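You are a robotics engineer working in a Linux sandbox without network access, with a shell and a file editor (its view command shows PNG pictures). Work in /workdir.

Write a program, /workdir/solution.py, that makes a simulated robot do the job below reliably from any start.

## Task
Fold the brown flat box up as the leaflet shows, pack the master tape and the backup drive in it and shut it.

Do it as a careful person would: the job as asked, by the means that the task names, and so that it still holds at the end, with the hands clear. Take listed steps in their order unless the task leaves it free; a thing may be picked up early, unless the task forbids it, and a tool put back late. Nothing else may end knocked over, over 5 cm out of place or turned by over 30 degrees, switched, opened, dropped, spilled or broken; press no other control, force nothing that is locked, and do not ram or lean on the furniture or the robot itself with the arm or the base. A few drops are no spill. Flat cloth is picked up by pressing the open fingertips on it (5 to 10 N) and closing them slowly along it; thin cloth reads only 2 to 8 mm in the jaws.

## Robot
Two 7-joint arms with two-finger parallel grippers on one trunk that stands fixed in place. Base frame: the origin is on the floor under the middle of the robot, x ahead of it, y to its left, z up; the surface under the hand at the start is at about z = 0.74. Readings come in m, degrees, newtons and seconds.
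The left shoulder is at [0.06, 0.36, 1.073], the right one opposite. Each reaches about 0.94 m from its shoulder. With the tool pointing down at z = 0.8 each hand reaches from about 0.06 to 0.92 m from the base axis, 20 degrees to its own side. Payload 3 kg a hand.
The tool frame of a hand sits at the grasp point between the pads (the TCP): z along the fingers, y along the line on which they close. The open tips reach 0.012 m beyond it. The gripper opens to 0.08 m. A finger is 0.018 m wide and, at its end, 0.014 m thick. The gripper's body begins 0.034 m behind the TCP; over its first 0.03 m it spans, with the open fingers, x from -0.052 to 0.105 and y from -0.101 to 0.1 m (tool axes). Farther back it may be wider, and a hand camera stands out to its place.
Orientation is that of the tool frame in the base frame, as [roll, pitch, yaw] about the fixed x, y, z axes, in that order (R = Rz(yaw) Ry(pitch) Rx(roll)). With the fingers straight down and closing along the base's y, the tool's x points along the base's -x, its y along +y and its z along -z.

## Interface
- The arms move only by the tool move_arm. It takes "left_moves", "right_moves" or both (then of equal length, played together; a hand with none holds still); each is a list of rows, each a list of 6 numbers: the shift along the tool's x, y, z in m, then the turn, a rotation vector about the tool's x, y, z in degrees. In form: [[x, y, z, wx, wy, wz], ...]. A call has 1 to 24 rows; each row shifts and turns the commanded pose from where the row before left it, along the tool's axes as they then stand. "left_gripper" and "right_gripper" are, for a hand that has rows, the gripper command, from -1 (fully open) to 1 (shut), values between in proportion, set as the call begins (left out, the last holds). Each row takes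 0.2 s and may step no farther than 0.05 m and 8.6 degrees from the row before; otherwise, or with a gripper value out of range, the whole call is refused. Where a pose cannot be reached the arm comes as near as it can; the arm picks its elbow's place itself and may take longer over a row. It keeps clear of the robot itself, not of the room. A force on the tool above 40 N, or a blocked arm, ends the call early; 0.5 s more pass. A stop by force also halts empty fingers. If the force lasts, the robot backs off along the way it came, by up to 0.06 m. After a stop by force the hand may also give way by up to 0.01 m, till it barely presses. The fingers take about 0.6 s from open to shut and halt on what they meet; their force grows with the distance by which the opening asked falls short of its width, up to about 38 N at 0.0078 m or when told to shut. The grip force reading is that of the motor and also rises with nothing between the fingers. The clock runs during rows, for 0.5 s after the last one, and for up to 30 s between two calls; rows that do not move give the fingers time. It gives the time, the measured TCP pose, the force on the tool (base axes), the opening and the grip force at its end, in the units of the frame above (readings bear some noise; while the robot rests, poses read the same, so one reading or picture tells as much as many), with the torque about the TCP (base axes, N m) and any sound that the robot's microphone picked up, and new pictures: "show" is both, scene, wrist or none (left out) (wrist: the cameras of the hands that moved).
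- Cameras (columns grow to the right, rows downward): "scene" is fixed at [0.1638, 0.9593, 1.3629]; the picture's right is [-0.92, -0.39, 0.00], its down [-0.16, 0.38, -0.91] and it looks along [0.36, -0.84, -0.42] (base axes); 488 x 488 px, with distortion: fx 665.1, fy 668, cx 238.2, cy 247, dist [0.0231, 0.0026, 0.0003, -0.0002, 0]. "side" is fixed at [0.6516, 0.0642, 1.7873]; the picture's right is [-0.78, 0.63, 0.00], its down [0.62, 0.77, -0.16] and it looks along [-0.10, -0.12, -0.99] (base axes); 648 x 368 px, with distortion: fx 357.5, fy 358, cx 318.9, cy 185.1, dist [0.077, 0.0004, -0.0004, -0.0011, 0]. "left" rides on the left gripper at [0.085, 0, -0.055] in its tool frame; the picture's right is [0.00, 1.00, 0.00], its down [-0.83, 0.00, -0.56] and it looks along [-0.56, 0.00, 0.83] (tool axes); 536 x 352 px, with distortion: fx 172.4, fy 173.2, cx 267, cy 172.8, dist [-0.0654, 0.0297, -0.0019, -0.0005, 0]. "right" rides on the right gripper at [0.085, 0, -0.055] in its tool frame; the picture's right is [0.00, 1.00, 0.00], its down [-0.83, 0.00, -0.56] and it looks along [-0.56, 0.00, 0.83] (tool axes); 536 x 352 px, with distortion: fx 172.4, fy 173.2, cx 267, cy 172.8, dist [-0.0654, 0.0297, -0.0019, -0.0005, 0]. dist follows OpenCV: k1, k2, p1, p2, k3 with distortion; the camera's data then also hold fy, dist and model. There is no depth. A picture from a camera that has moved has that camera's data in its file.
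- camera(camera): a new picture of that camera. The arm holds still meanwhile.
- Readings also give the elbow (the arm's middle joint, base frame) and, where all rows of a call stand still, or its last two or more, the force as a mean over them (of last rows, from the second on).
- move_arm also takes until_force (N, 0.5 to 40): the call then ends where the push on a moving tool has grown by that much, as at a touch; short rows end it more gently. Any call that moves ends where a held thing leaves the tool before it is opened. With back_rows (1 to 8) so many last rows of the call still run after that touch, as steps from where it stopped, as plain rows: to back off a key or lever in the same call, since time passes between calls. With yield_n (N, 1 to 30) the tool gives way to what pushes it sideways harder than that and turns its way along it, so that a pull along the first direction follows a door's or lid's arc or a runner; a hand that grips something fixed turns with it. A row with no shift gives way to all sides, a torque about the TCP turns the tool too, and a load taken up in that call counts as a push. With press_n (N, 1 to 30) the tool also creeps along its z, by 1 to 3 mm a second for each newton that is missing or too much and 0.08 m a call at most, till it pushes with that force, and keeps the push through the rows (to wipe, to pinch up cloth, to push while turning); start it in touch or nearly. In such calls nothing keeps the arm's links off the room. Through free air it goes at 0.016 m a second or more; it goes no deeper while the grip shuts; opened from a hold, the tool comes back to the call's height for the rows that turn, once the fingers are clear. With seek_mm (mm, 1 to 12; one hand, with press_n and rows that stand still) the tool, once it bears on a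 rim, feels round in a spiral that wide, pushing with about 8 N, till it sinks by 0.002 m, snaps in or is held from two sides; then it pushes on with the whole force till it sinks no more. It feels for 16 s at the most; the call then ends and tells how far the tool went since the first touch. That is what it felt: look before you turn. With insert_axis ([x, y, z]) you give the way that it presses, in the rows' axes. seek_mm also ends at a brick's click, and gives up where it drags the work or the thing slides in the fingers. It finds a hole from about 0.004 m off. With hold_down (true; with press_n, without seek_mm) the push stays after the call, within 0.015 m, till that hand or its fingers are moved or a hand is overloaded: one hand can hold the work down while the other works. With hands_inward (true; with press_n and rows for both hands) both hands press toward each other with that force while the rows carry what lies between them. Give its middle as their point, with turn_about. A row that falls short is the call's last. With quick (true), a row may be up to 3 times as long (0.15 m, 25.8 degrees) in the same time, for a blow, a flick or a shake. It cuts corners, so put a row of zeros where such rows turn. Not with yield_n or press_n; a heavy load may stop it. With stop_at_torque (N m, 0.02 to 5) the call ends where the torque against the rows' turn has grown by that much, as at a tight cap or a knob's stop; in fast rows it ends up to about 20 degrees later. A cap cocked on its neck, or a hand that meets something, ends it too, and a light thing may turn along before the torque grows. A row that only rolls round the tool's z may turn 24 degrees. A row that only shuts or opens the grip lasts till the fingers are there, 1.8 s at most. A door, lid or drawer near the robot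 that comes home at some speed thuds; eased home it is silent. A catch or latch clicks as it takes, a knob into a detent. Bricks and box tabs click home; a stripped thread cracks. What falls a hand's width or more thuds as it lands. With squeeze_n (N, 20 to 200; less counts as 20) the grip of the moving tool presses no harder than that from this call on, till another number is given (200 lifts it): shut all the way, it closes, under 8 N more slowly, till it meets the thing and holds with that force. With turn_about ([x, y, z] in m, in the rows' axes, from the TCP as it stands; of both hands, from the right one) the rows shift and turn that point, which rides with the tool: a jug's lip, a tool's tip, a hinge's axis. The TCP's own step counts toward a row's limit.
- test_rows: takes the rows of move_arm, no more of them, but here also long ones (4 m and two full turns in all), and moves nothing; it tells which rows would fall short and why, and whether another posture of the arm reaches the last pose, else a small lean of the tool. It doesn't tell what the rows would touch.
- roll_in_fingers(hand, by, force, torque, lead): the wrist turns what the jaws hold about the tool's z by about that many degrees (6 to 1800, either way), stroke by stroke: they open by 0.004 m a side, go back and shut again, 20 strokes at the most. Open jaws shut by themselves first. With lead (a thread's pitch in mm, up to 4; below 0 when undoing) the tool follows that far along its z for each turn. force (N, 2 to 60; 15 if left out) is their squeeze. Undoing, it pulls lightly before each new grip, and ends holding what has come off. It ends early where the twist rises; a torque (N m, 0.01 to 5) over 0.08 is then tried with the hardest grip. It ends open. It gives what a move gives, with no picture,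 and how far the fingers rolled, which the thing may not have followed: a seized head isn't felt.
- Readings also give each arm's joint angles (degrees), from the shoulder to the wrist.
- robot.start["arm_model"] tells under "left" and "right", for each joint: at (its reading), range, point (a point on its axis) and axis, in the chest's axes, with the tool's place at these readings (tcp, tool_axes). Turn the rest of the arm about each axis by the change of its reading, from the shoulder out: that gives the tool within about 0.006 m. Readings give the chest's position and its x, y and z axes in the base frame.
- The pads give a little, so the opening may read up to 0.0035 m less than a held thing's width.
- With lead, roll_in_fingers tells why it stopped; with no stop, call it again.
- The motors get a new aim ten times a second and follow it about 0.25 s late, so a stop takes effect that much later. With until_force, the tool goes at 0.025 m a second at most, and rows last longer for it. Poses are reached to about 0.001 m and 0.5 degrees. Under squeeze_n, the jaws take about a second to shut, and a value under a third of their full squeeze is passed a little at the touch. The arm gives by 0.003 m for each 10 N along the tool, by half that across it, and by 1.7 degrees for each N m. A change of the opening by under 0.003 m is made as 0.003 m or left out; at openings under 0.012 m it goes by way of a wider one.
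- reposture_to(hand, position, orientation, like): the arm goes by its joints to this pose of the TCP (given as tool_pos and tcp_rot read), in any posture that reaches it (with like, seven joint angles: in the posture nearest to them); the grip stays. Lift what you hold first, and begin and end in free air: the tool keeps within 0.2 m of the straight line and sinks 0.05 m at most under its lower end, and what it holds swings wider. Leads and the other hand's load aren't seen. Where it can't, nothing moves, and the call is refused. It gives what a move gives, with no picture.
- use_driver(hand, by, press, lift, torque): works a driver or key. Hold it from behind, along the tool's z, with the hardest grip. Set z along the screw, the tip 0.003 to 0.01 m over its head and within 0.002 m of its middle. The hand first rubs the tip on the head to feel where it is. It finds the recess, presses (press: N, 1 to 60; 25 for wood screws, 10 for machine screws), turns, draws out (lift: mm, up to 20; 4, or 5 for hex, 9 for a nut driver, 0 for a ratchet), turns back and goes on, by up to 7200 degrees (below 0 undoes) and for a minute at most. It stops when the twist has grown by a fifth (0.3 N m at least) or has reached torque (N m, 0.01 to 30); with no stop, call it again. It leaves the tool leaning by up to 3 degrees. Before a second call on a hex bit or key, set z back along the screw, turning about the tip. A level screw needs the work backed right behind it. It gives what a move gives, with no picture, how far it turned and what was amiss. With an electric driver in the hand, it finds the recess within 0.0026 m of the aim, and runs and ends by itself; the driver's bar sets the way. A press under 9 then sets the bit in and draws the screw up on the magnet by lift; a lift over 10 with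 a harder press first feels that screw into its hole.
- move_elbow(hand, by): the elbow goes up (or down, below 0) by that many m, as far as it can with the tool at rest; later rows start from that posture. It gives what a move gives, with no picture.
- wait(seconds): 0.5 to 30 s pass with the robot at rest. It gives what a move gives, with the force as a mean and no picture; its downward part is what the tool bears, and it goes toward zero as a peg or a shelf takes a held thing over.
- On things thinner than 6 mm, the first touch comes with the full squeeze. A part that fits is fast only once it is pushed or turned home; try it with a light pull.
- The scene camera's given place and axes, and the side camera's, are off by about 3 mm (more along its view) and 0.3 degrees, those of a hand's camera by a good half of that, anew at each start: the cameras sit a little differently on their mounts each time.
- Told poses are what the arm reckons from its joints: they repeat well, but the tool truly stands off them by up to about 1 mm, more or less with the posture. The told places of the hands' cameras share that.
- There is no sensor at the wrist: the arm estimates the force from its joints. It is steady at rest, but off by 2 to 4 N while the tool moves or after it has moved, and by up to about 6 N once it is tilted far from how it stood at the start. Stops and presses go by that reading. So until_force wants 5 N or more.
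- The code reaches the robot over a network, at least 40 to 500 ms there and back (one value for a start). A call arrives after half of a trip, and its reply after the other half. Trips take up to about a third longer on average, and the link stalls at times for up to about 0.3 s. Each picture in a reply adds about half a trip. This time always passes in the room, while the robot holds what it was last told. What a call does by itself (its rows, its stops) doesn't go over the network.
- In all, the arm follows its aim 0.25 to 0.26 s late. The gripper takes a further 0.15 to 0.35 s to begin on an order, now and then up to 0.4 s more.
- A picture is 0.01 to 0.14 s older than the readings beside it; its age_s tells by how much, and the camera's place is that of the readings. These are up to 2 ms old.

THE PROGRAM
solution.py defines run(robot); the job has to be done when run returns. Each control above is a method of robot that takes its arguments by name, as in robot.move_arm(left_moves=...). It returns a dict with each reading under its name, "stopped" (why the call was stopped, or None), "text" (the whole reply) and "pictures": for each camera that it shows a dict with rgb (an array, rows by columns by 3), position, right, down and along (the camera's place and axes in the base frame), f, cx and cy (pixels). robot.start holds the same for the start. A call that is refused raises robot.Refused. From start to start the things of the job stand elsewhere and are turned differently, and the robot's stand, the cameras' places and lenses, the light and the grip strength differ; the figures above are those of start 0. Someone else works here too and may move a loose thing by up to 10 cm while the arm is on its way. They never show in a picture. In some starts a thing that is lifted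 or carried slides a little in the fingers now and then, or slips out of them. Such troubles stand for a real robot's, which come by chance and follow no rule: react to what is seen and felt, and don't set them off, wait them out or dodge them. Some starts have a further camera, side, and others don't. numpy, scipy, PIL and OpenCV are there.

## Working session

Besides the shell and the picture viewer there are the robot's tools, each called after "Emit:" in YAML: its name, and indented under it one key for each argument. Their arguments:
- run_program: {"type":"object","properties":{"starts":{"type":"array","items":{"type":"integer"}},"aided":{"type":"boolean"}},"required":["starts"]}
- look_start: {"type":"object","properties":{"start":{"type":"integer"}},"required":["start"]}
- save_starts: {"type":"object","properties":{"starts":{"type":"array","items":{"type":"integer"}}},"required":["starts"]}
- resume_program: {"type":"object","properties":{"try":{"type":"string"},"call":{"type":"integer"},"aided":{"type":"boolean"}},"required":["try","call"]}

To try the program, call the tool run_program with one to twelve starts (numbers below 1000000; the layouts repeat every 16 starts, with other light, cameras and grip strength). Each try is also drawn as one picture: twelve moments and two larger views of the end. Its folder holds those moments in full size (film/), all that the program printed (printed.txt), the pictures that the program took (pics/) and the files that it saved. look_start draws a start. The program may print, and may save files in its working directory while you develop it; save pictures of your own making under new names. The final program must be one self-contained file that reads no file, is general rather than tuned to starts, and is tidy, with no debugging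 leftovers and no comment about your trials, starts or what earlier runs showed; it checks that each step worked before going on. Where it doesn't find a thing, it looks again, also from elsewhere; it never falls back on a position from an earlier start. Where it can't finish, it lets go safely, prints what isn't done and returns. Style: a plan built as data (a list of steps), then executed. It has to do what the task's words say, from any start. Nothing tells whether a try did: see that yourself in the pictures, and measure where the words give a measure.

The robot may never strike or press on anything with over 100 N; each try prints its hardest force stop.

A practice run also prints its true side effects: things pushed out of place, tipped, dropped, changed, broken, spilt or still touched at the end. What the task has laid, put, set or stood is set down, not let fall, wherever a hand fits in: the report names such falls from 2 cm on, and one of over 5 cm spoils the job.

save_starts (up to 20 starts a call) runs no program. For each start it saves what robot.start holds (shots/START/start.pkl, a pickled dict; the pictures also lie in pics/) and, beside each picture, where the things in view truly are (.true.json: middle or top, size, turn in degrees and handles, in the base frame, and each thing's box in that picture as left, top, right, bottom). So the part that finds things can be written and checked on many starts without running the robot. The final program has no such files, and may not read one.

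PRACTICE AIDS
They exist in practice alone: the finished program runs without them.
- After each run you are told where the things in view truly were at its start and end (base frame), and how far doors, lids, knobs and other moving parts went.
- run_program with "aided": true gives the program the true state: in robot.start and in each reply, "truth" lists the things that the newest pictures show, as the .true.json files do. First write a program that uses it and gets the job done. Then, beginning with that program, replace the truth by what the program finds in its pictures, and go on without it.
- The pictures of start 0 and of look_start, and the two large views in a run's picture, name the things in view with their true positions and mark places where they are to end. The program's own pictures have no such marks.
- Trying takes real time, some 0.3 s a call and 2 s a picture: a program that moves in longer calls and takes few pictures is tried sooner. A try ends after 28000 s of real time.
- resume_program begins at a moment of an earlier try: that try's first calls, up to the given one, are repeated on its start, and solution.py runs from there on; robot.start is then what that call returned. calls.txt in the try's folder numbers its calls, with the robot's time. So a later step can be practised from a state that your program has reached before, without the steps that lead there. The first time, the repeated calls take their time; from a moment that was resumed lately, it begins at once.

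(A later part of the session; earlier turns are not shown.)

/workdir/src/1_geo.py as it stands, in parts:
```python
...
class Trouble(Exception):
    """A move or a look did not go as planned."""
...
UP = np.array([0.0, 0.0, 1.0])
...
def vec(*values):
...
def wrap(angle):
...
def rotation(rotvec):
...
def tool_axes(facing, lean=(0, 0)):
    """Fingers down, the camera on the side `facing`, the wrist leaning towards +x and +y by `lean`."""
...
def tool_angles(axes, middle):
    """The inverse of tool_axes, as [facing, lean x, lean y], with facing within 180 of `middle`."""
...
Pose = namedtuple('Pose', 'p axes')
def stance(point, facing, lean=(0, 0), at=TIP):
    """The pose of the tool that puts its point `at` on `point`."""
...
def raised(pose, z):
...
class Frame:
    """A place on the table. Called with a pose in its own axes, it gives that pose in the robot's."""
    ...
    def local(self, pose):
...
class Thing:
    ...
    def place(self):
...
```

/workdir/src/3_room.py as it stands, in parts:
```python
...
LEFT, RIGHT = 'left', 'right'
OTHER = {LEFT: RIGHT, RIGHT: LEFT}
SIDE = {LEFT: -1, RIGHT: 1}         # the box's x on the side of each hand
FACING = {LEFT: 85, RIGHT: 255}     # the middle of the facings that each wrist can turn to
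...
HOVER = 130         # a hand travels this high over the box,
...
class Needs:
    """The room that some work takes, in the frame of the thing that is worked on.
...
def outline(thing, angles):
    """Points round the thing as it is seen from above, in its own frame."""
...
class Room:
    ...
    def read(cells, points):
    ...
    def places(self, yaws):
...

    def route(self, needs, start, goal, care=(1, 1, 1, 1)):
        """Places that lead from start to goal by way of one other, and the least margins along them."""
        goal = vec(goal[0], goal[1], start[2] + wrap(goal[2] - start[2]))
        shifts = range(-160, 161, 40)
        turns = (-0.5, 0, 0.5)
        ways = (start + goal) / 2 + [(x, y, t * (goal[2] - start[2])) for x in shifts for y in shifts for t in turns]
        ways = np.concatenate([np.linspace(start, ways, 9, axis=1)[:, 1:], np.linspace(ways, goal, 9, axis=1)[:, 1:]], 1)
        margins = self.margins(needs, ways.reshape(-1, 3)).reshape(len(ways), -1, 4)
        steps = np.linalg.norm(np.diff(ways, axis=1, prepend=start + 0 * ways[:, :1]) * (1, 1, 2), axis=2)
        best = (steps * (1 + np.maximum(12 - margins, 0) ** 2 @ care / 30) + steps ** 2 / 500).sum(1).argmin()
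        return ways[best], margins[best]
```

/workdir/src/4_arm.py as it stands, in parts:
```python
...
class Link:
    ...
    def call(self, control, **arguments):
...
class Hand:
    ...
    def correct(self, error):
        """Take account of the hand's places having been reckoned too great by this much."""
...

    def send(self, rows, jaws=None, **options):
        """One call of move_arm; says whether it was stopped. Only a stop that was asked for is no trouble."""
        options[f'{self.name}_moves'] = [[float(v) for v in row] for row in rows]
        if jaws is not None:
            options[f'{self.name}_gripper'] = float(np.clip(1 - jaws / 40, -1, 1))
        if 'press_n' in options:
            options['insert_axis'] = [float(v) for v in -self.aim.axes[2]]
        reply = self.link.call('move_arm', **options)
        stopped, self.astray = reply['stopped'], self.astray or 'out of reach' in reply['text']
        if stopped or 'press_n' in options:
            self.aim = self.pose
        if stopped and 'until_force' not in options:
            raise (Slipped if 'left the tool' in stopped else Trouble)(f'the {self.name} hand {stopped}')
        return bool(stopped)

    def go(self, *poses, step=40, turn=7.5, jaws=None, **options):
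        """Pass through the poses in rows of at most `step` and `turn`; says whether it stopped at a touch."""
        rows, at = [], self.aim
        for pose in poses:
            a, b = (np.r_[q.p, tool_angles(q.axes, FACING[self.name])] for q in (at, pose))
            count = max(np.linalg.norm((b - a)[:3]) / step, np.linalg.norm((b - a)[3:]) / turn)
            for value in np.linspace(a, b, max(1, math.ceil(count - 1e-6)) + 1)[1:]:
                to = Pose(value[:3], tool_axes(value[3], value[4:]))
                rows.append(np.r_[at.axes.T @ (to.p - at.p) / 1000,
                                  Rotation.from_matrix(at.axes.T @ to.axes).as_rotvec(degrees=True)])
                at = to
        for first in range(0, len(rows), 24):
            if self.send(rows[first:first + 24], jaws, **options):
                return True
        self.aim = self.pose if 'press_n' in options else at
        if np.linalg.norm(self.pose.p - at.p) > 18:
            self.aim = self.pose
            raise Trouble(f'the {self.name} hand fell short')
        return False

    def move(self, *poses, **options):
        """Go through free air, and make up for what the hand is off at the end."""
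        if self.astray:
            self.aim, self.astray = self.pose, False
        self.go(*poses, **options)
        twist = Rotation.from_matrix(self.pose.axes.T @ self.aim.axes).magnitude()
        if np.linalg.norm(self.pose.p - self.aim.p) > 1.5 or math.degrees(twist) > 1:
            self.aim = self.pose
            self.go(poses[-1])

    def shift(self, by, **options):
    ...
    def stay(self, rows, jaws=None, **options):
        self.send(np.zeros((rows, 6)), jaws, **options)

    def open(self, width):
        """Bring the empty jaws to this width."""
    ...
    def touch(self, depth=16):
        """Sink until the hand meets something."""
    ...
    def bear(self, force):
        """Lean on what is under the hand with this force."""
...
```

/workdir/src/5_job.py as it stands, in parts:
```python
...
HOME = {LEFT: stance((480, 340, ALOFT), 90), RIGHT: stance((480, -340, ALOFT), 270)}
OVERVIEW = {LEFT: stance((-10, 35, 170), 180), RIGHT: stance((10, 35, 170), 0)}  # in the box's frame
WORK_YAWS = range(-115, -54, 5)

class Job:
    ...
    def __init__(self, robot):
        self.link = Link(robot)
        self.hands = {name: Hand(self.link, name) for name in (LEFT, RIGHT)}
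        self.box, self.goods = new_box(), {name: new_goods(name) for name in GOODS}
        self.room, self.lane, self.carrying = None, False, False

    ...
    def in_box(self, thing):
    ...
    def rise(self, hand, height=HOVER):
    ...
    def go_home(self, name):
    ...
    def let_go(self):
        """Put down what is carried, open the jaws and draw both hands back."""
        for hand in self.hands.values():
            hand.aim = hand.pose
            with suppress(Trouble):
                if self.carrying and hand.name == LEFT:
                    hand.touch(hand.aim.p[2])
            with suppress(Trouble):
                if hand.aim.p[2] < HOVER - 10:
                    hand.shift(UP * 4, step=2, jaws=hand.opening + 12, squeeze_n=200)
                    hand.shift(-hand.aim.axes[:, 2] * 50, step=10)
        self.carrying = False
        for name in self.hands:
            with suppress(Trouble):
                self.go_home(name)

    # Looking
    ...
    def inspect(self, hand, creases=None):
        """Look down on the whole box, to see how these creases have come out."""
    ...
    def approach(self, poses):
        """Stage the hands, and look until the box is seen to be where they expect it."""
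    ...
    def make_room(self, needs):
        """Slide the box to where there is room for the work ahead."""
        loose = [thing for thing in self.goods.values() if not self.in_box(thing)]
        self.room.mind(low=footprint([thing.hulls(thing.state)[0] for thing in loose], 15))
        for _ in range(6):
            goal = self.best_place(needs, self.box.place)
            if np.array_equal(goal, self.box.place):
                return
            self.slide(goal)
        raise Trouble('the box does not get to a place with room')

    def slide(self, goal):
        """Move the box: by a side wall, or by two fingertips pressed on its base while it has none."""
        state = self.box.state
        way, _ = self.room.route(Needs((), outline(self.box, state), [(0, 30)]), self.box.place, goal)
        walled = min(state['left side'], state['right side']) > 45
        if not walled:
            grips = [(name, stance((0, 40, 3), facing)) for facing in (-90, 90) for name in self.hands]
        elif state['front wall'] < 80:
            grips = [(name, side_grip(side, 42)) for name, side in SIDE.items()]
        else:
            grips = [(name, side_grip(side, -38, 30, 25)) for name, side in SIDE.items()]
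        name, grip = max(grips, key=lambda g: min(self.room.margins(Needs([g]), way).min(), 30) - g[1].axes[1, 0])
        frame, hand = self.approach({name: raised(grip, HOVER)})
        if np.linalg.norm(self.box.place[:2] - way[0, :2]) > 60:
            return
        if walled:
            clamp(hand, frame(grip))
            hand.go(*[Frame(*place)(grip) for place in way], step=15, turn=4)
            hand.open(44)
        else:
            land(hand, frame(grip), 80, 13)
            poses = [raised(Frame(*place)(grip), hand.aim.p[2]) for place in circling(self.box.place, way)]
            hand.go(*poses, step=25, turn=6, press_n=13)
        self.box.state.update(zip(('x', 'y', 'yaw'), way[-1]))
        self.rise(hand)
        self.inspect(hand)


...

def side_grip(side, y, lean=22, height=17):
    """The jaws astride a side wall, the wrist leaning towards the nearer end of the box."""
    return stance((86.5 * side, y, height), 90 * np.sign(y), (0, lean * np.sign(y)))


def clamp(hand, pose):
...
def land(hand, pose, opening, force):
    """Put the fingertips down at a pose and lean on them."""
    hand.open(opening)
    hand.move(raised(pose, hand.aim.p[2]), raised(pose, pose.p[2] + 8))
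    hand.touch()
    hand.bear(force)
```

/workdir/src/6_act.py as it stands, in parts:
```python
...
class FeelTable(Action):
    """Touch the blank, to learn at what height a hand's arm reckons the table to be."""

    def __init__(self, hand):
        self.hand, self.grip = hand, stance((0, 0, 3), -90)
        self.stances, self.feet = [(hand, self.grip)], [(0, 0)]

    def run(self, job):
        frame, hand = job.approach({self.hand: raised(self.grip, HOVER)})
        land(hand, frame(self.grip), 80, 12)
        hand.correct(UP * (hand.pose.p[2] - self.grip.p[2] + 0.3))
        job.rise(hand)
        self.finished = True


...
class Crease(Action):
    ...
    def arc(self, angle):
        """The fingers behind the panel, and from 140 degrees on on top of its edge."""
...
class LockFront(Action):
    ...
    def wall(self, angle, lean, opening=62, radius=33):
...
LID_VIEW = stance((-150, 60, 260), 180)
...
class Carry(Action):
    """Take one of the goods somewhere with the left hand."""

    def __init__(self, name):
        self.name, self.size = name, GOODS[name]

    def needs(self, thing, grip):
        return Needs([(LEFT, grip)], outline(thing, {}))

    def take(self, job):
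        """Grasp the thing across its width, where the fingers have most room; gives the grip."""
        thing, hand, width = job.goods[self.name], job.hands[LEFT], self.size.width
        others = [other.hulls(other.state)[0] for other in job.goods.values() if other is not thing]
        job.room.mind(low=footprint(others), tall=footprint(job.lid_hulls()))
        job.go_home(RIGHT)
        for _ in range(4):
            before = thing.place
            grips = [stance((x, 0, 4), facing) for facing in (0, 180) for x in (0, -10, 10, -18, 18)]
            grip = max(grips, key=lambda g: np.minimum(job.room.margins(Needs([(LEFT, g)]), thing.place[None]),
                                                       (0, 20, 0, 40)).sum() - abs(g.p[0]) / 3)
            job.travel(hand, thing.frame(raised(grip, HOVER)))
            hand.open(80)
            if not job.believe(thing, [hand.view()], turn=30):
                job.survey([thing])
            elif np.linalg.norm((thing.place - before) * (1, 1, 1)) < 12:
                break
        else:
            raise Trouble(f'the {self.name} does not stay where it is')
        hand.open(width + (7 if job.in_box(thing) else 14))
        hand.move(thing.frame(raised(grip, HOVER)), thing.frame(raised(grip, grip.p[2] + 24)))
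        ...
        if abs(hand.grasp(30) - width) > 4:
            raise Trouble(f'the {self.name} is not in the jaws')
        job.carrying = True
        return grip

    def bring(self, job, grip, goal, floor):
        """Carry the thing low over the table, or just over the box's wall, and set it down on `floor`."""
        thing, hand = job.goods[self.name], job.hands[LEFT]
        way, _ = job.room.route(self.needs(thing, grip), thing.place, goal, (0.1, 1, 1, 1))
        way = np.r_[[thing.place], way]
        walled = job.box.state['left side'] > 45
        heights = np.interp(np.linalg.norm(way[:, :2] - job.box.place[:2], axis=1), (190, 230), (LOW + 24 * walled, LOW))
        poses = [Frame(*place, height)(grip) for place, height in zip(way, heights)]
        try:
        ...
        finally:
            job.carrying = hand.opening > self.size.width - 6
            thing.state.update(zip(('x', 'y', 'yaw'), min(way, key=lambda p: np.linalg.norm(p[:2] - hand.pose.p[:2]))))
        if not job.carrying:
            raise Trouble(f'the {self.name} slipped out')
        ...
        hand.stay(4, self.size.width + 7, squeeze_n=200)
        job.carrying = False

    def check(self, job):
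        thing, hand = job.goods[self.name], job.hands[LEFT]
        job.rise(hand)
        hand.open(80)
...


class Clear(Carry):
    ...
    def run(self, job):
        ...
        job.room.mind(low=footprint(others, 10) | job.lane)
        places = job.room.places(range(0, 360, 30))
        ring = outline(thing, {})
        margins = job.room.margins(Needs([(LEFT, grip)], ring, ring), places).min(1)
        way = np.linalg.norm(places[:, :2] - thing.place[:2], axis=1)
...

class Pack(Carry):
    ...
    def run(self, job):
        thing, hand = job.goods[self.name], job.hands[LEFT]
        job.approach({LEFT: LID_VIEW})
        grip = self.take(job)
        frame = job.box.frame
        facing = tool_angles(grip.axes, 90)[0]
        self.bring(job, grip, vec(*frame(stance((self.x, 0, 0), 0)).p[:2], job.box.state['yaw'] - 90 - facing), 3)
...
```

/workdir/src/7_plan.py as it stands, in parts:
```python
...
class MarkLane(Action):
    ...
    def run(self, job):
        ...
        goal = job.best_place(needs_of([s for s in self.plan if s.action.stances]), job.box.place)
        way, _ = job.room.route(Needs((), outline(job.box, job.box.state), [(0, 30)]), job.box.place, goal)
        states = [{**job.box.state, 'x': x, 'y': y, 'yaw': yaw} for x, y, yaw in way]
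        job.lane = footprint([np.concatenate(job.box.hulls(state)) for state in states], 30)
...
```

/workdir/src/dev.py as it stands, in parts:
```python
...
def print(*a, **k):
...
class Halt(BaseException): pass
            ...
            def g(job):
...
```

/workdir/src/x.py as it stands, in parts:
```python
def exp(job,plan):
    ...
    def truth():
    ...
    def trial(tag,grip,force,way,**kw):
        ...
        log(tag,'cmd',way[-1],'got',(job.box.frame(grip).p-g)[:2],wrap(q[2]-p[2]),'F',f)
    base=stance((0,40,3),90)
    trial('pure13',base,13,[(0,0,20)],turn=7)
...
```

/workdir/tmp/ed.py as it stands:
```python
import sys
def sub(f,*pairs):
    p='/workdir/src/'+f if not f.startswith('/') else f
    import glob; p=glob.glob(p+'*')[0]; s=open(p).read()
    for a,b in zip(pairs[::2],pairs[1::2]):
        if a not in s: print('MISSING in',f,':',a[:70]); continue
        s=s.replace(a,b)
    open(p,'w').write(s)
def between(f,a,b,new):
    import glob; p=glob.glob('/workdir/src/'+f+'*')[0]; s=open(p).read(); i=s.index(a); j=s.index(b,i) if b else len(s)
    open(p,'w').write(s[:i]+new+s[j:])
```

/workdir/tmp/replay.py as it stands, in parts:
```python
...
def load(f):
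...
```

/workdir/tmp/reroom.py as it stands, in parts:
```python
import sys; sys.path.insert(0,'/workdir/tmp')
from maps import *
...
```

Emit:
resume_program:
  try: "093_start9"
  call: 61
  aided: true

```text
start 9: the program ran to its end; ended at 230 s after 71 calls; force stops 3, the hardest at 40 N; side effects: none; picture: runs/095_start9/film.png
truly, at the start (base frame, m): brown flat box middle [0.508, -0.149, 0.741], turned 153.0 degrees; master tape middle [0.33, 0.054, 0.748], turned -43.0 degrees; brown flat box inside top [0.507, -0.15, 0.743], turned 153.0 degrees; backup drive middle [0.626, 0.068, 0.749], turned 83.0 degrees; brown flat box left back ear middle [0.56, -0.285, 0.741], turned to 0.0 degrees (shut 90.0, open 0.0); green strip knob middle [0.528, 0.23, 0.749], turned -45.0 degrees; white strip knob middle [0.528, 0.178, 0.749], turned -65.0 degrees; brown flat box back wall middle [0.463, -0.237, 0.741], turned to -0.0 degrees (shut 90.0, open 0.0); brown flat box left lid wing middle [0.507, -0.367, 0.741], turned to 0.0 degrees (shut 90.0, open 0.0); yellow key cap middle [0.528, 0.126, 0.747], turned -78.0 degrees; brown flat box left side middle [0.604, -0.198, 0.741], turned to 0.0 degrees (shut 90.0, open 0.0); red key cap middle [0.468, 0.23, 0.747], turned -78.0 degrees; orange fader cap middle [0.468, 0.178, 0.748], turned -105.0 degrees; brown flat box lid middle [0.421, -0.319, 0.741], turned to 0.0 degrees (shut 90.0, open 0.0); brown strip knob middle [0.468, 0.126, 0.749], turned -80.0 degrees; brown strip knob middle [0.408, 0.23, 0.749], turned -125.0 degrees
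truly, at the end (base frame, m): brown flat box middle [0.516, -0.144, 0.742], turned 174.0 degrees; master tape middle [0.731, 0.15, 0.748], turned 30.0 degrees; brown flat box inside top [0.515, -0.146, 0.743], turned 174.0 degrees; backup drive middle [0.32, 0.159, 0.749], turned 90.0 degrees; brown flat box right front ear middle [0.419, -0.033, 0.742], turned to -0.0 degrees (shut 90.0, open 0.0); brown flat box right side middle [0.408, -0.133, 0.742], turned to -0.0 degrees (shut 90.0, open 0.0); brown flat box front wall middle [0.526, -0.047, 0.742], turned to 0.1 degrees (shut 90.0, open 0.0); brown flat box wall top middle [0.529, -0.022, 0.742], turned to -0.0 degrees (shut 90.0, open 0.0); brown flat box inner wall middle [0.531, 0.002, 0.742], turned to -0.0 degrees (shut 90.0, open 0.0); brown flat box right back ear middle [0.398, -0.23, 0.742], turned to 0.3 degrees (shut 90.0, open 0.0); brown flat box back wall middle [0.505, -0.242, 0.742], turned to -0.0 degrees (shut 90.0, open 0.0); brown strip knob middle [0.468, 0.126, 0.749], turned -80.0 degrees; brown flat box left front ear middle [0.634, -0.056, 0.742], turned to 0.1 degrees (shut 90.0, open 0.0); brown flat box left side middle [0.623, -0.156, 0.742], turned to 0.0 degrees (shut 90.0, open 0.0); yellow key cap middle [0.528, 0.126, 0.747], turned -78.0 degrees; purple strip knob middle [0.408, 0.178, 0.749], turned -110.0 degrees
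truly, parts that move: brown flat box left back ear turns from 90 (shut) to 0 (open) degrees: 0 at the start, 0 to 0.4 on the way, 0.4 at the end; brown flat box back wall turns from 90 (shut) to 0 (open) degrees: -0 at the start, -0 to 0.1 on the way, -0 at the end; brown flat box left lid wing turns from 90 (shut) to 0 (open) degrees: 0 at the start, 0 to 0 on the way, 0 at the end; brown flat box left side turns from 90 (shut) to 0 (open) degrees: 0 at the start, 0 to 0.2 on the way, 0 at the end; brown flat box lid turns from 90 (shut) to 0 (open) degrees: 0 at the start, -0.1 to 0.1 on the way, -0 at the end; brown flat box right front ear turns from 90 (shut) to 0 (open) degrees: -0 at the start, -0 to -0 on the way, -0 at the end; brown flat box right side turns from 90 (shut) to 0 (open) degrees: 0 at the start, 0 to 0.2 on the way, -0 at the end; brown flat box lid flap turns from 90 (shut) to 0 (open) degrees: 0 at the start, 0 to 0 on the way, 0 at the end
```

```bash
cd /workdir; ./L
```

```text
== runs/095_start9
58 pure13 cmd (0, 0, 20) got [1.9 -0.9] 3.0 F [-0.4, -0.3, 10.0]
66 STOP in row 2 (right hand): the force on the tool passed its limit at 40 N (the readings are from after the stop); the commanded pose is now the me
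68 pure25 cmd (0, 0, -20) got [-0.6 1.3] -1.0 F [-1.1, 1.1, 0.7]
76 STOP in row 2 (right hand): the force on the tool passed its limit at 40 N (the readings are from after the stop); the commanded pose is now the me
78 circ13 cmd (0, 0, 22) got [3 0] 0.0 F [-0.1, 0.3, 2.3]
85 STOP in row 2 (right hand): the force on the tool passed its limit at 40 N (the readings are from after the stop); the commanded pose is now the me
87 zig13 cmd (0, 0, -28) got [0 0] 0.0 F [0.8, 0.5, 2.8]
96 backwall cmd (0, 0, 20) got [1.3 0.3] 4.0 F [-1.1, 1.1, 11.2]
106 side cmd (0, 0, 20) got [3 0.6] 7.0 F [-0.2, 0.4, 9.1]
116 ear+side cmd (0, 0, 20) got [0.1 -0.4] 8.0 F [0.4, 2.3, 10.4]
116 halt
116 real 108s
```

```bash
cd /workdir/src; python3 - <<'EOF'
s=open('x.py').read()
i=s.index("    base=stance")
s=s[:i]+'''    def arc(tag,grip,c,da,force=13,**kw):
        p=truth(); f=Frame(*p); r=f(grip).p-f(stance((*c,0),0)).p; r[2]=0
        trial(tag,grip,force,[(*(rotation(UP*a)@r-r)[:2].round(),a) for a in np.linspace(0,da,7)[1:]],**kw)
    arc('flap',stance((0,280,3),90),(0,65),30,step=8)
    arc('flap8',stance((0,280,3),90),(0,65),-30,force=8,step=8)
    arc('flapfast',stance((0,280,3),90),(0,65),30,force=8,step=14)
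    arc('lid',stance((0,240,3),90),(0,65),-30,force=8,step=8)
    raise Halt
execute=exp
'''
open('x.py','w').write(s)
EOF
./mk.py RESUME=093_start9:45 NOFIX=1 EXTRA=x.py
```

```text
1647 lines
```

Emit:
resume_program:
  try: "093_start9"
  call: 61
  aided: true

```text
start 9: the program ran to its end; ended at 173 s after 26 calls; force stops 1, the hardest at 40 N; side effects: none; picture: runs/096_start9/film.png
truly, at the start (base frame, m): brown flat box middle [0.508, -0.149, 0.741], turned 153.0 degrees; master tape middle [0.33, 0.054, 0.748], turned -43.0 degrees; brown flat box inside top [0.507, -0.15, 0.743], turned 153.0 degrees; backup drive middle [0.626, 0.068, 0.749], turned 83.0 degrees; brown flat box left back ear middle [0.56, -0.285, 0.741], turned to 0.0 degrees (shut 90.0, open 0.0); green strip knob middle [0.528, 0.23, 0.749], turned -45.0 degrees; white strip knob middle [0.528, 0.178, 0.749], turned -65.0 degrees; brown flat box back wall middle [0.463, -0.237, 0.741], turned to -0.0 degrees (shut 90.0, open 0.0); brown flat box left lid wing middle [0.507, -0.367, 0.741], turned to 0.0 degrees (shut 90.0, open 0.0); yellow key cap middle [0.528, 0.126, 0.747], turned -78.0 degrees; brown flat box left side middle [0.604, -0.198, 0.741], turned to 0.0 degrees (shut 90.0, open 0.0); red key cap middle [0.468, 0.23, 0.747], turned -78.0 degrees; orange fader cap middle [0.468, 0.178, 0.748], turned -105.0 degrees; brown flat box lid middle [0.421, -0.319, 0.741], turned to 0.0 degrees (shut 90.0, open 0.0); brown strip knob middle [0.468, 0.126, 0.749], turned -80.0 degrees; brown strip knob middle [0.408, 0.23, 0.749], turned -125.0 degrees
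truly, at the end (base frame, m): brown flat box middle [0.519, -0.148, 0.742], turned 134.0 degrees; master tape middle [0.731, 0.15, 0.748], turned 30.0 degrees; brown flat box inside top [0.518, -0.149, 0.743], turned 134.0 degrees; backup drive middle [0.32, 0.159, 0.749], turned 90.0 degrees; brown flat box lid flap middle [0.318, -0.343, 0.742], turned to 0.0 degrees (shut 90.0, open 0.0); brown flat box lid middle [0.382, -0.281, 0.741], turned to 0.0 degrees (shut 90.0, open 0.0); brown flat box right lid wing middle [0.311, -0.212, 0.742], turned to 0.1 degrees (shut 90.0, open 0.0); brown flat box left lid wing middle [0.448, -0.354, 0.742], turned to 0.2 degrees (shut 90.0, open 0.0); brown flat box back wall middle [0.449, -0.216, 0.742], turned to -0.0 degrees (shut 90.0, open 0.0); brown flat box right back ear middle [0.374, -0.138, 0.742], turned to 0.0 degrees (shut 90.0, open 0.0); brown flat box left back ear middle [0.524, -0.294, 0.742], turned to 0.0 degrees (shut 90.0, open 0.0); brown flat box right side middle [0.444, -0.07, 0.742], turned to 0.0 degrees (shut 90.0, open 0.0); red key cap middle [0.468, 0.23, 0.747], turned -78.0 degrees; green strip knob middle [0.528, 0.23, 0.749], turned -45.0 degrees; brown strip knob middle [0.408, 0.23, 0.749], turned -125.0 degrees; channel strip plinth middle [0.463, 0.49, 0.782], turned -90.0 degrees
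truly, parts that move: brown flat box left back ear turns from 90 (shut) to 0 (open) degrees: 0 at the start, 0 to 0 on the way, 0 at the end; brown flat box back wall turns from 90 (shut) to 0 (open) degrees: -0 at the start, -0 to -0 on the way, -0 at the end; brown flat box left lid wing turns from 90 (shut) to 0 (open) degrees: 0 at the start, 0 to 0.2 on the way, 0.2 at the end; brown flat box left side turns from 90 (shut) to 0 (open) degrees: 0 at the start, 0 to 0.1 on the way, 0.1 at the end; brown flat box lid turns from 90 (shut) to 0 (open) degrees: 0 at the start, 0 to 0 on the way, 0 at the end; brown flat box right front ear turns from 90 (shut) to 0 (open) degrees: -0 at the start, -0 to -0 on the way, -0 at the end; brown flat box right side turns from 90 (shut) to 0 (open) degrees: 0 at the start, 0 to 0 on the way, 0 at the end; brown flat box lid flap turns from 90 (shut) to 0 (open) degrees: 0 at the start, 0 to 0 on the way, 0 at the end
crash
```

```bash
cd /workdir; ./L | sed 's/np.float64//g'
```

```text
== runs/096_start9
55 STOP in row 2 (right hand): the force on the tool passed its limit at 40 N (the readings are from after the stop); the commanded pose is now the me
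57 flap cmd ((109.0), (-23.0), (30.0)) got [-1 0] 0.0 F [0.2, 0.9, 0.3]
61 REFUSED reposture_to was refused: it found no way there; nothing moved
68 flap8 cmd ((-83.0), (74.0), (-30.0)) got [-62.3 56 ] -19.0 F [0.6, -1.7, 7.1]
71 TXT right hand out of reach, approached as far as the arm can: row 3 (row 3: joint 6, 7 at its end (1 is at the shoulder); short by 0.014 m and 0.0 degrees)
71 ial
 job.stage({RIGHT:raised(grip,HOVER)}); land(hand,frame(grip),80,force)
 ~~~~~~~~~^^^^^^^^^^^^^^^^^^^^^^^^^^^^
 File "solution.py", line 803, in stage
 self.travel(self.hands[name], pose)
 ~~~~~~~~~~~^^^^^^^^^^^^^^^^^^^^^^^^
 File "solution.py", line 786, in travel
 self.rise(hand, height)
 ~~~~~~~~~^^^^^^^^^^^^^^
 File "solution.py", line 777, in rise
 hand.move(raised(hand.aim, height))
 ~~~~~~~~~^^^^^^^^^^^^^^^^^^^^^^^^^^
 File "solution.py", line 685, in move
 self.go(*poses, **options)
 ~~~~~~~^^^^^^^^^^^^^^^^^^^
 File "solution.py", line 678, in go
 raise Trouble(f'the {self.name} hand fell short')
<run_path>.Trouble: the right hand fell short
71 real 48s
```

```bash
cd /workdir; python3 - <<'EOF'
import json,glob
for s in range(16):
    o={}
    for f in glob.glob(f'shots/{s}/pics/*.true.json'):
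        T=json.load(open(f)); T=T if isinstance(T,list) else T.get('things',T)
        for t in T:
            if t['name'] in('brown flat box','master tape','backup drive','leaflet'): o[t['name']]=(round(t['centre'][0]*1000),round(t['centre'][1]*1000),round(t['yaw']))
    print(s,*[o.get(k) for k in('brown flat box','master tape','backup drive','leaflet')])
EOF
grep -h mount runs/*/log.txt | sed 's/  */ /g' | cut -c1-150 | tail -3
```

```text
0 (578, -58, -84) (588, 163, -59) (759, 183, 74) None
1 (517, -51, -124) (708, 113, 129) (480, 165, -7) None
2 (469, -132, -87) (426, 209, 96) (634, 104, -165) None
3 (509, -211, -103) (421, 37, -40) (578, 4, -110) None
4 (399, -129, -87) (345, 124, 133) (634, 172, -158) None
5 (533, -95, -93) (445, 182, 120) (591, 129, 99) None
6 (502, -24, -88) (464, 205, -174) (598, 250, 88) None
7 (533, -47, -93) (555, 146, -15) (780, 147, -132) None
8 (581, -195, -88) (615, 3, -29) (731, 43, 87) None
9 (508, -149, 153) (330, 54, -43) (626, 68, 83) None
10 (530, -40, -106) (394, 157, 11) (562, 208, 60) (630, -420, -98)
11 (541, -73, -88) (408, 219, -4) (604, 164, -24) None
12 (426, -99, -68) (457, 114, -167) (639, 129, 164) None
13 (485, -162, -105) (490, 45, 116) (630, 5, -174) None
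14 (599, -245, -76) (457, -38, 150) (657, 11, 121) None
15 (522, -26, -107) (433, 242, -119) (608, 198, 93) None
53 mount [2.9 1.9 0.8 0.5 1.7 0.3]
61 mount [ 0.6 2.7 -1. -0.6 0.3 0. ]
71 mount [ 3. 1.9 1.2 0.4 1.8 0.3 3.6 -1.5 742.3] [ 0.6 1.6 0.3 -0.7 0.3 0. 0. 0. 740.8]
```

```bash
cd /workdir/src; cat > /tmp/e.py <<'EOF'
import sys; sys.path.insert(0,'/workdir/tmp')
from ed import *
between('3_','    def route(self',None,'''    def route(self, needs, start, goal, pivot=(0, 0, 0), care=(1, 1, 1, 1)):
        """The three legs of a way: straight to where there is room to turn, round `pivot`, straight to the goal."""
        goal = vec(goal[0], goal[1], start[2] + wrap(goal[2] - start[2]))
        yaws = np.linspace(start[2], goal[2], 13)
        turning = np.array([(*(rotation(UP * start[2]) @ pivot - rotation(UP * yaw) @ pivot)[:2], yaw) for yaw in yaws])
        direct = (goal - turning[-1])[:2]
        spots = list((start[:2] + direct) / 2 + list(itertools.product(range(-160, 161, 32), repeat=2)))
        turning = turning + np.array([(x, y, 0) for x, y in [start[:2], direct] + spots])[:, None]
        legs = np.linspace(start, turning[:, 0], 8, axis=1), turning, np.linspace(turning[:, -1], goal, 8, axis=1)
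        ways = np.concatenate(legs, 1)
        margins = self.margins(needs, ways.reshape(-1, 3)).reshape(len(ways), -1, 4)[:, 1:]
        steps = np.linalg.norm(np.diff(ways, axis=1) * (1, 1, 3), axis=2)
        costs = (steps * (1 + np.maximum(12 - margins, 0) ** 2 @ care / 30)).sum(1)
        costs[0] -= 30
        return [leg[costs.argmin()] for leg in legs]


def without_halts(legs):
    way = np.concatenate(legs)
    return way[np.linalg.norm(np.diff(way, axis=0, append=np.inf), axis=1) > 0.01]


''')
between('4_','    def send(self','    def move(self','''    def send(self, rows, jaws=None, **options):
        """One call of move_arm; says whether it was stopped. Only a stop that was asked for is no trouble."""
        options[f'{self.name}_moves'] = rows
        if jaws is not None:
            options[f'{self.name}_gripper'] = float(np.clip(1 - jaws / 40, -1, 1))
        if 'press_n' in options:
            options['insert_axis'] = (-self.aim.axes[2]).tolist()
        reply = self.link.call('move_arm', **options)
        stopped, self.astray = reply['stopped'], self.astray or 'out of reach' in reply['text']
        if stopped or 'press_n' in options:
            self.aim = self.pose
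        if stopped and 'until_force' not in options:
            raise (Slipped if 'left the tool' in stopped else Trouble)(f'the {self.name} hand {stopped}')
        return bool(stopped)

    def rows(self, poses, step=40, turn=7.5):
        """Rows of at most `step` and `turn` that lead through the poses."""
        rows, at = [], self.aim
        for pose in poses:
            a, b = (np.r_[q.p, tool_angles(q.axes, FACING[self.name])] for q in (at, pose))
            count = max(np.linalg.norm((b - a)[:3]) / step, np.linalg.norm((b - a)[3:]) / turn)
            for value in np.linspace(a, b, max(1, math.ceil(count - 1e-6)) + 1)[1:]:
                to = Pose(value[:3], tool_axes(value[3], value[4:]))
                rows.append(np.r_[at.axes.T @ (to.p - at.p) / 1000,
                                  Rotation.from_matrix(at.axes.T @ to.axes).as_rotvec(degrees=True)].tolist())
                at = to
        return rows

    def go(self, *poses, step=40, turn=7.5, **options):
        """Pass through the poses; says whether the hand stopped at a touch."""
        rows = self.rows(poses, step, turn)
        for first in range(0, len(rows), 24):
            if self.send(rows[first:first + 24], **options):
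                return True
        self.aim = self.pose if 'press_n' in options else poses[-1]
        if np.linalg.norm(self.pose.p - poses[-1].p) > 18:
            self.aim = self.pose
            raise Trouble(f'the {self.name} hand fell short')
        return False

''')
sub('4_',"self.send(np.zeros((rows, 6)), jaws, **options)","self.send([[0] * 6] * rows, jaws, **options)")
between('5_','    def slide(self','def side_grip','''    def route(self, goal):
        """The box's way to the goal. To turn the flat blank takes room for two hands beside it."""
        sense = np.sign(wrap(goal[2] - self.box.place[2]))
        hands = [(LEFT, stance(post, -90)) for _, post in couple(sense)] if not self.walls() else []
        needs = Needs(hands, outline(self.box, self.box.state), [(0, 10), (0, 90)])
        return self.room.route(needs, self.box.place, goal, PIVOT, (1, 1, 1, 0))

    def walls(self):
        return [name for name in self.hands if self.box.state[f'{name} side'] > 45]

    def slide(self, goal):
        """Take the box to the goal by a side wall. The flat blank is taken over one leg of its way."""
        there, turning, onward = legs = self.route(goal)
        if self.walls():
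            hand = self.drag(without_halts(legs), [(name, wall_grip(self.box, name)) for name in self.walls()])
        elif np.linalg.norm(there[-1] - there[0]) < 10 and abs(turning[-1, 2] - turning[0, 2]) > 4:
            hand = self.turn_blank(turning)
        else:
            way = there if np.linalg.norm(there[-1] - there[0]) >= 10 else onward * (1, 1, 0) + UP * there[0, 2]
            grips = [(name, stance((0, 40, 3), facing)) for facing in (-90, 90) for name in self.hands]
            hand = self.drag(way, grips)
        self.rise(hand)
        self.inspect(hand)

    def drag(self, way, grips):
        """Move the box with a wall in the jaws, or with the fingertips pressed on its base."""
        name, grip = max(grips, key=lambda g: min(self.room.margins(Needs([g]), way).min(), 30) - g[1].axes[1, 0])
        frame, hand = self.approach({name: raised(grip, HOVER)})
        if np.linalg.norm(self.box.place[:2] - way[0, :2]) > 20:
            return hand
        if self.walls():
            clamp(hand, frame(grip))
            hand.go(*[Frame(*place)(grip) for place in way], step=15, turn=4)
            hand.open(44)
        else:
            land(hand, frame(grip), 80, 10)
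            hand.go(raised(Frame(*way[-1])(grip), hand.aim.p[2]), step=8, press_n=10)
        self.box.state.update(zip(('x', 'y', 'yaw'), way[-1]))
        return hand

    def turn_blank(self, turning):
        """Two fingers push on opposite edges of the flat blank, as far round as the arms can follow."""
        sense, start = np.sign(turning[-1, 2] - turning[0, 2]), self.box.frame
        centre, angles = start.origin + start.axes @ PIVOT, np.arange(0, abs(turning[-1, 2] - turning[0, 2]) + 8, 6)[:24]
        options = []
        for names in ((LEFT, RIGHT), (RIGHT, LEFT)):
            paths = {name: centre + rotation(np.outer(angles, sense * UP)) @ start.axes @ np.subtract(post, PIVOT)
                     for name, (_, post) in zip(names, couple(sense))}
            good = paths[LEFT][:, 1] - paths[RIGHT][:, 1] > -60
            for name, path in paths.items():
                good &= self.room.margins(Needs([(name, Pose(UP * 13, HOME[name].axes))]), path * (1, 1, 0))[:, 3] > -15
            options.append((np.append(good, False).argmin(), paths))
        count, paths = max(options, key=lambda option: option[0])
        if count < 3:
            raise Trouble('the blank cannot be reached from two sides')
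        poses = {name: [stance(point, 180 + 90 * SIDE[name]) for point in path[:count]] for name, path in paths.items()}
        before = self.box.place
        hands = self.approach({name: start.local(raised(way[0], HOVER)) for name, way in poses.items()})[1:]
        if np.linalg.norm(self.box.place - before) > 8:
            return hands[0]
        for hand, (spot, _) in zip(hands, couple(sense)):
            feel(hand, stance(start.origin + start.axes @ spot, 180 + 90 * SIDE[hand.name]), 0)
            hand.move(raised(hand.aim, 25), raised(poses[hand.name][0], 25), poses[hand.name][0])
        try:
            rows = {hand.name: hand.rows(poses[hand.name][1:]) for hand in hands}
            self.hands[LEFT].send(rows[LEFT], right_moves=rows[RIGHT])
        finally:
            for hand in hands:
                hand.aim = hand.pose
        x, y, _ = centre - rotation(UP * sense * angles[count - 1]) @ start.axes @ PIVOT
        self.box.state.update(x=x, y=y, yaw=before[2] + sense * (angles[count - 1] - 4))
        self.rise(hands[1])
        return hands[0]


def couple(sense):
    """For each of two fingers that turn the blank this way: a spot on the card and its place beside it."""
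    return [((-108 * sense, -60, 3), (-152 * sense, -75, 0.8)), ((95 * sense, 190, 3), (139 * sense, 190, 0.8))]


def wall_grip(box, name):
    """A grip on a side wall that keeps the hand clear of the front wall or else of the lid."""
    return side_grip(SIDE[name], -38, 30, 25) if box.state['front wall'] > 80 else side_grip(SIDE[name], 42)


''')
sub('5_',"WORK_YAWS =","PIVOT = (0, 57, 0)  # the middle of the blank\nWORK_YAWS =",
'''    hand.bear(force)
''','''    hand.bear(force)


def feel(hand, pose, opening):
    """Touch the blank, to learn at what height the hand's arm reckons the table to be."""
    land(hand, pose, opening, 12)
    hand.correct(UP * (hand.pose.p[2] - pose.p[2] + 0.3))
''',
"""                if self.carrying and hand.name == LEFT:""","""                if self.carrier is hand:""",
"self.room, self.lane, self.carrying = None, False, False","self.room, self.lane, self.carrier = None, False, None",
"""        self.carrying = False
        for name in self.hands:
            with suppress(Trouble):
                self.go_home(name)
""","""        self.carrier = None
        for name, hand in self.hands.items():
            try:
                self.go_home(name)
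            except Trouble:
                with suppress(Trouble):
                    hand.shift(vec(0, -120 * SIDE[name], 0), step=20)
                    self.go_home(name)
""","        for _ in range(6):\n            goal = self.best_place","        for _ in range(8):\n            goal = self.best_place")
sub('6_','''    """Touch the blank, to learn at what height a hand's arm reckons the table to be."""
''','''    """Let a hand learn the table's height where the box is going to be folded."""
''','''        land(hand, frame(self.grip), 80, 12)
        hand.correct(UP * (hand.pose.p[2] - self.grip.p[2] + 0.3))
''','''        feel(hand, frame(self.grip), 80)
''',
'''somewhere with the left hand."""
''','''somewhere, with the hand on whose side it lies."""
    hand = LEFT
''',
"return Needs([(LEFT, grip)], outline(thing, {}))","return Needs([(self.hand, grip)], outline(thing, {}))",
"        thing, hand, width = job.goods[self.name], job.hands[LEFT], self.size.width\n","        thing, width = job.goods[self.name], self.size.width\n        if not job.in_box(thing):\n            self.hand = LEFT if thing.place[1] > min(job.box.place[1], 0) - 60 else RIGHT\n        hand = job.hands[self.hand]\n",
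"        job.go_home(RIGHT)\n","        job.go_home(OTHER[self.hand])\n",
"Needs([(LEFT, g)])","Needs([(self.hand, g)])",
"        job.carrying = True\n","        job.carrier = hand\n",
"job.goods[self.name], job.hands[LEFT]\n        way, _ = job.room.route(self.needs(thing, grip), thing.place, goal, (0.1, 1, 1, 1))\n        way = np.r_[[thing.place], way]\n",
"job.goods[self.name], job.hands[self.hand]\n        way = without_halts(job.room.route(self.needs(thing, grip), thing.place, goal, care=(0.1, 1, 1, 1)))\n",
"            job.carrying = hand.opening > self.size.width - 6\n","            job.carrier = hand if hand.opening > self.size.width - 6 else None\n",
"        if not job.carrying:","        if not job.carrier:","        job.carrying = False","        job.carrier = None",
"    def check(self, job):\n        thing, hand = job.goods[self.name], job.hands[LEFT]","    def check(self, job):\n        thing, hand = job.goods[self.name], job.hands[self.hand]",
"        places = job.room.places(range(0, 360, 30))\n","        places = job.room.places(range(0, 360, 30))\n        places = places[(places[:, 1] - job.box.place[1]) * SIDE[self.hand] < 0]\n",
"Needs([(LEFT, grip)], ring, ring)","Needs([(self.hand, grip)], ring, ring)",
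"""        thing, hand = job.goods[self.name], job.hands[LEFT]
        job.approach({LEFT: LID_VIEW})
        grip = self.take(job)
        frame = job.box.frame
""","""        job.approach({LEFT: LID_VIEW})
        grip = self.take(job)
        thing, hand, frame = job.goods[self.name], job.hands[self.hand], job.box.frame
""")
sub('7_',"        way, _ = job.room.route(Needs((), outline(job.box, job.box.state), [(0, 30)]), job.box.place, goal)\n","        way = without_halts(job.route(goal))\n")
EOF
python3 /tmp/e.py; grep -n "carrying" *.py; ./mk.py LAST=8
```

```text
1697 lines
```

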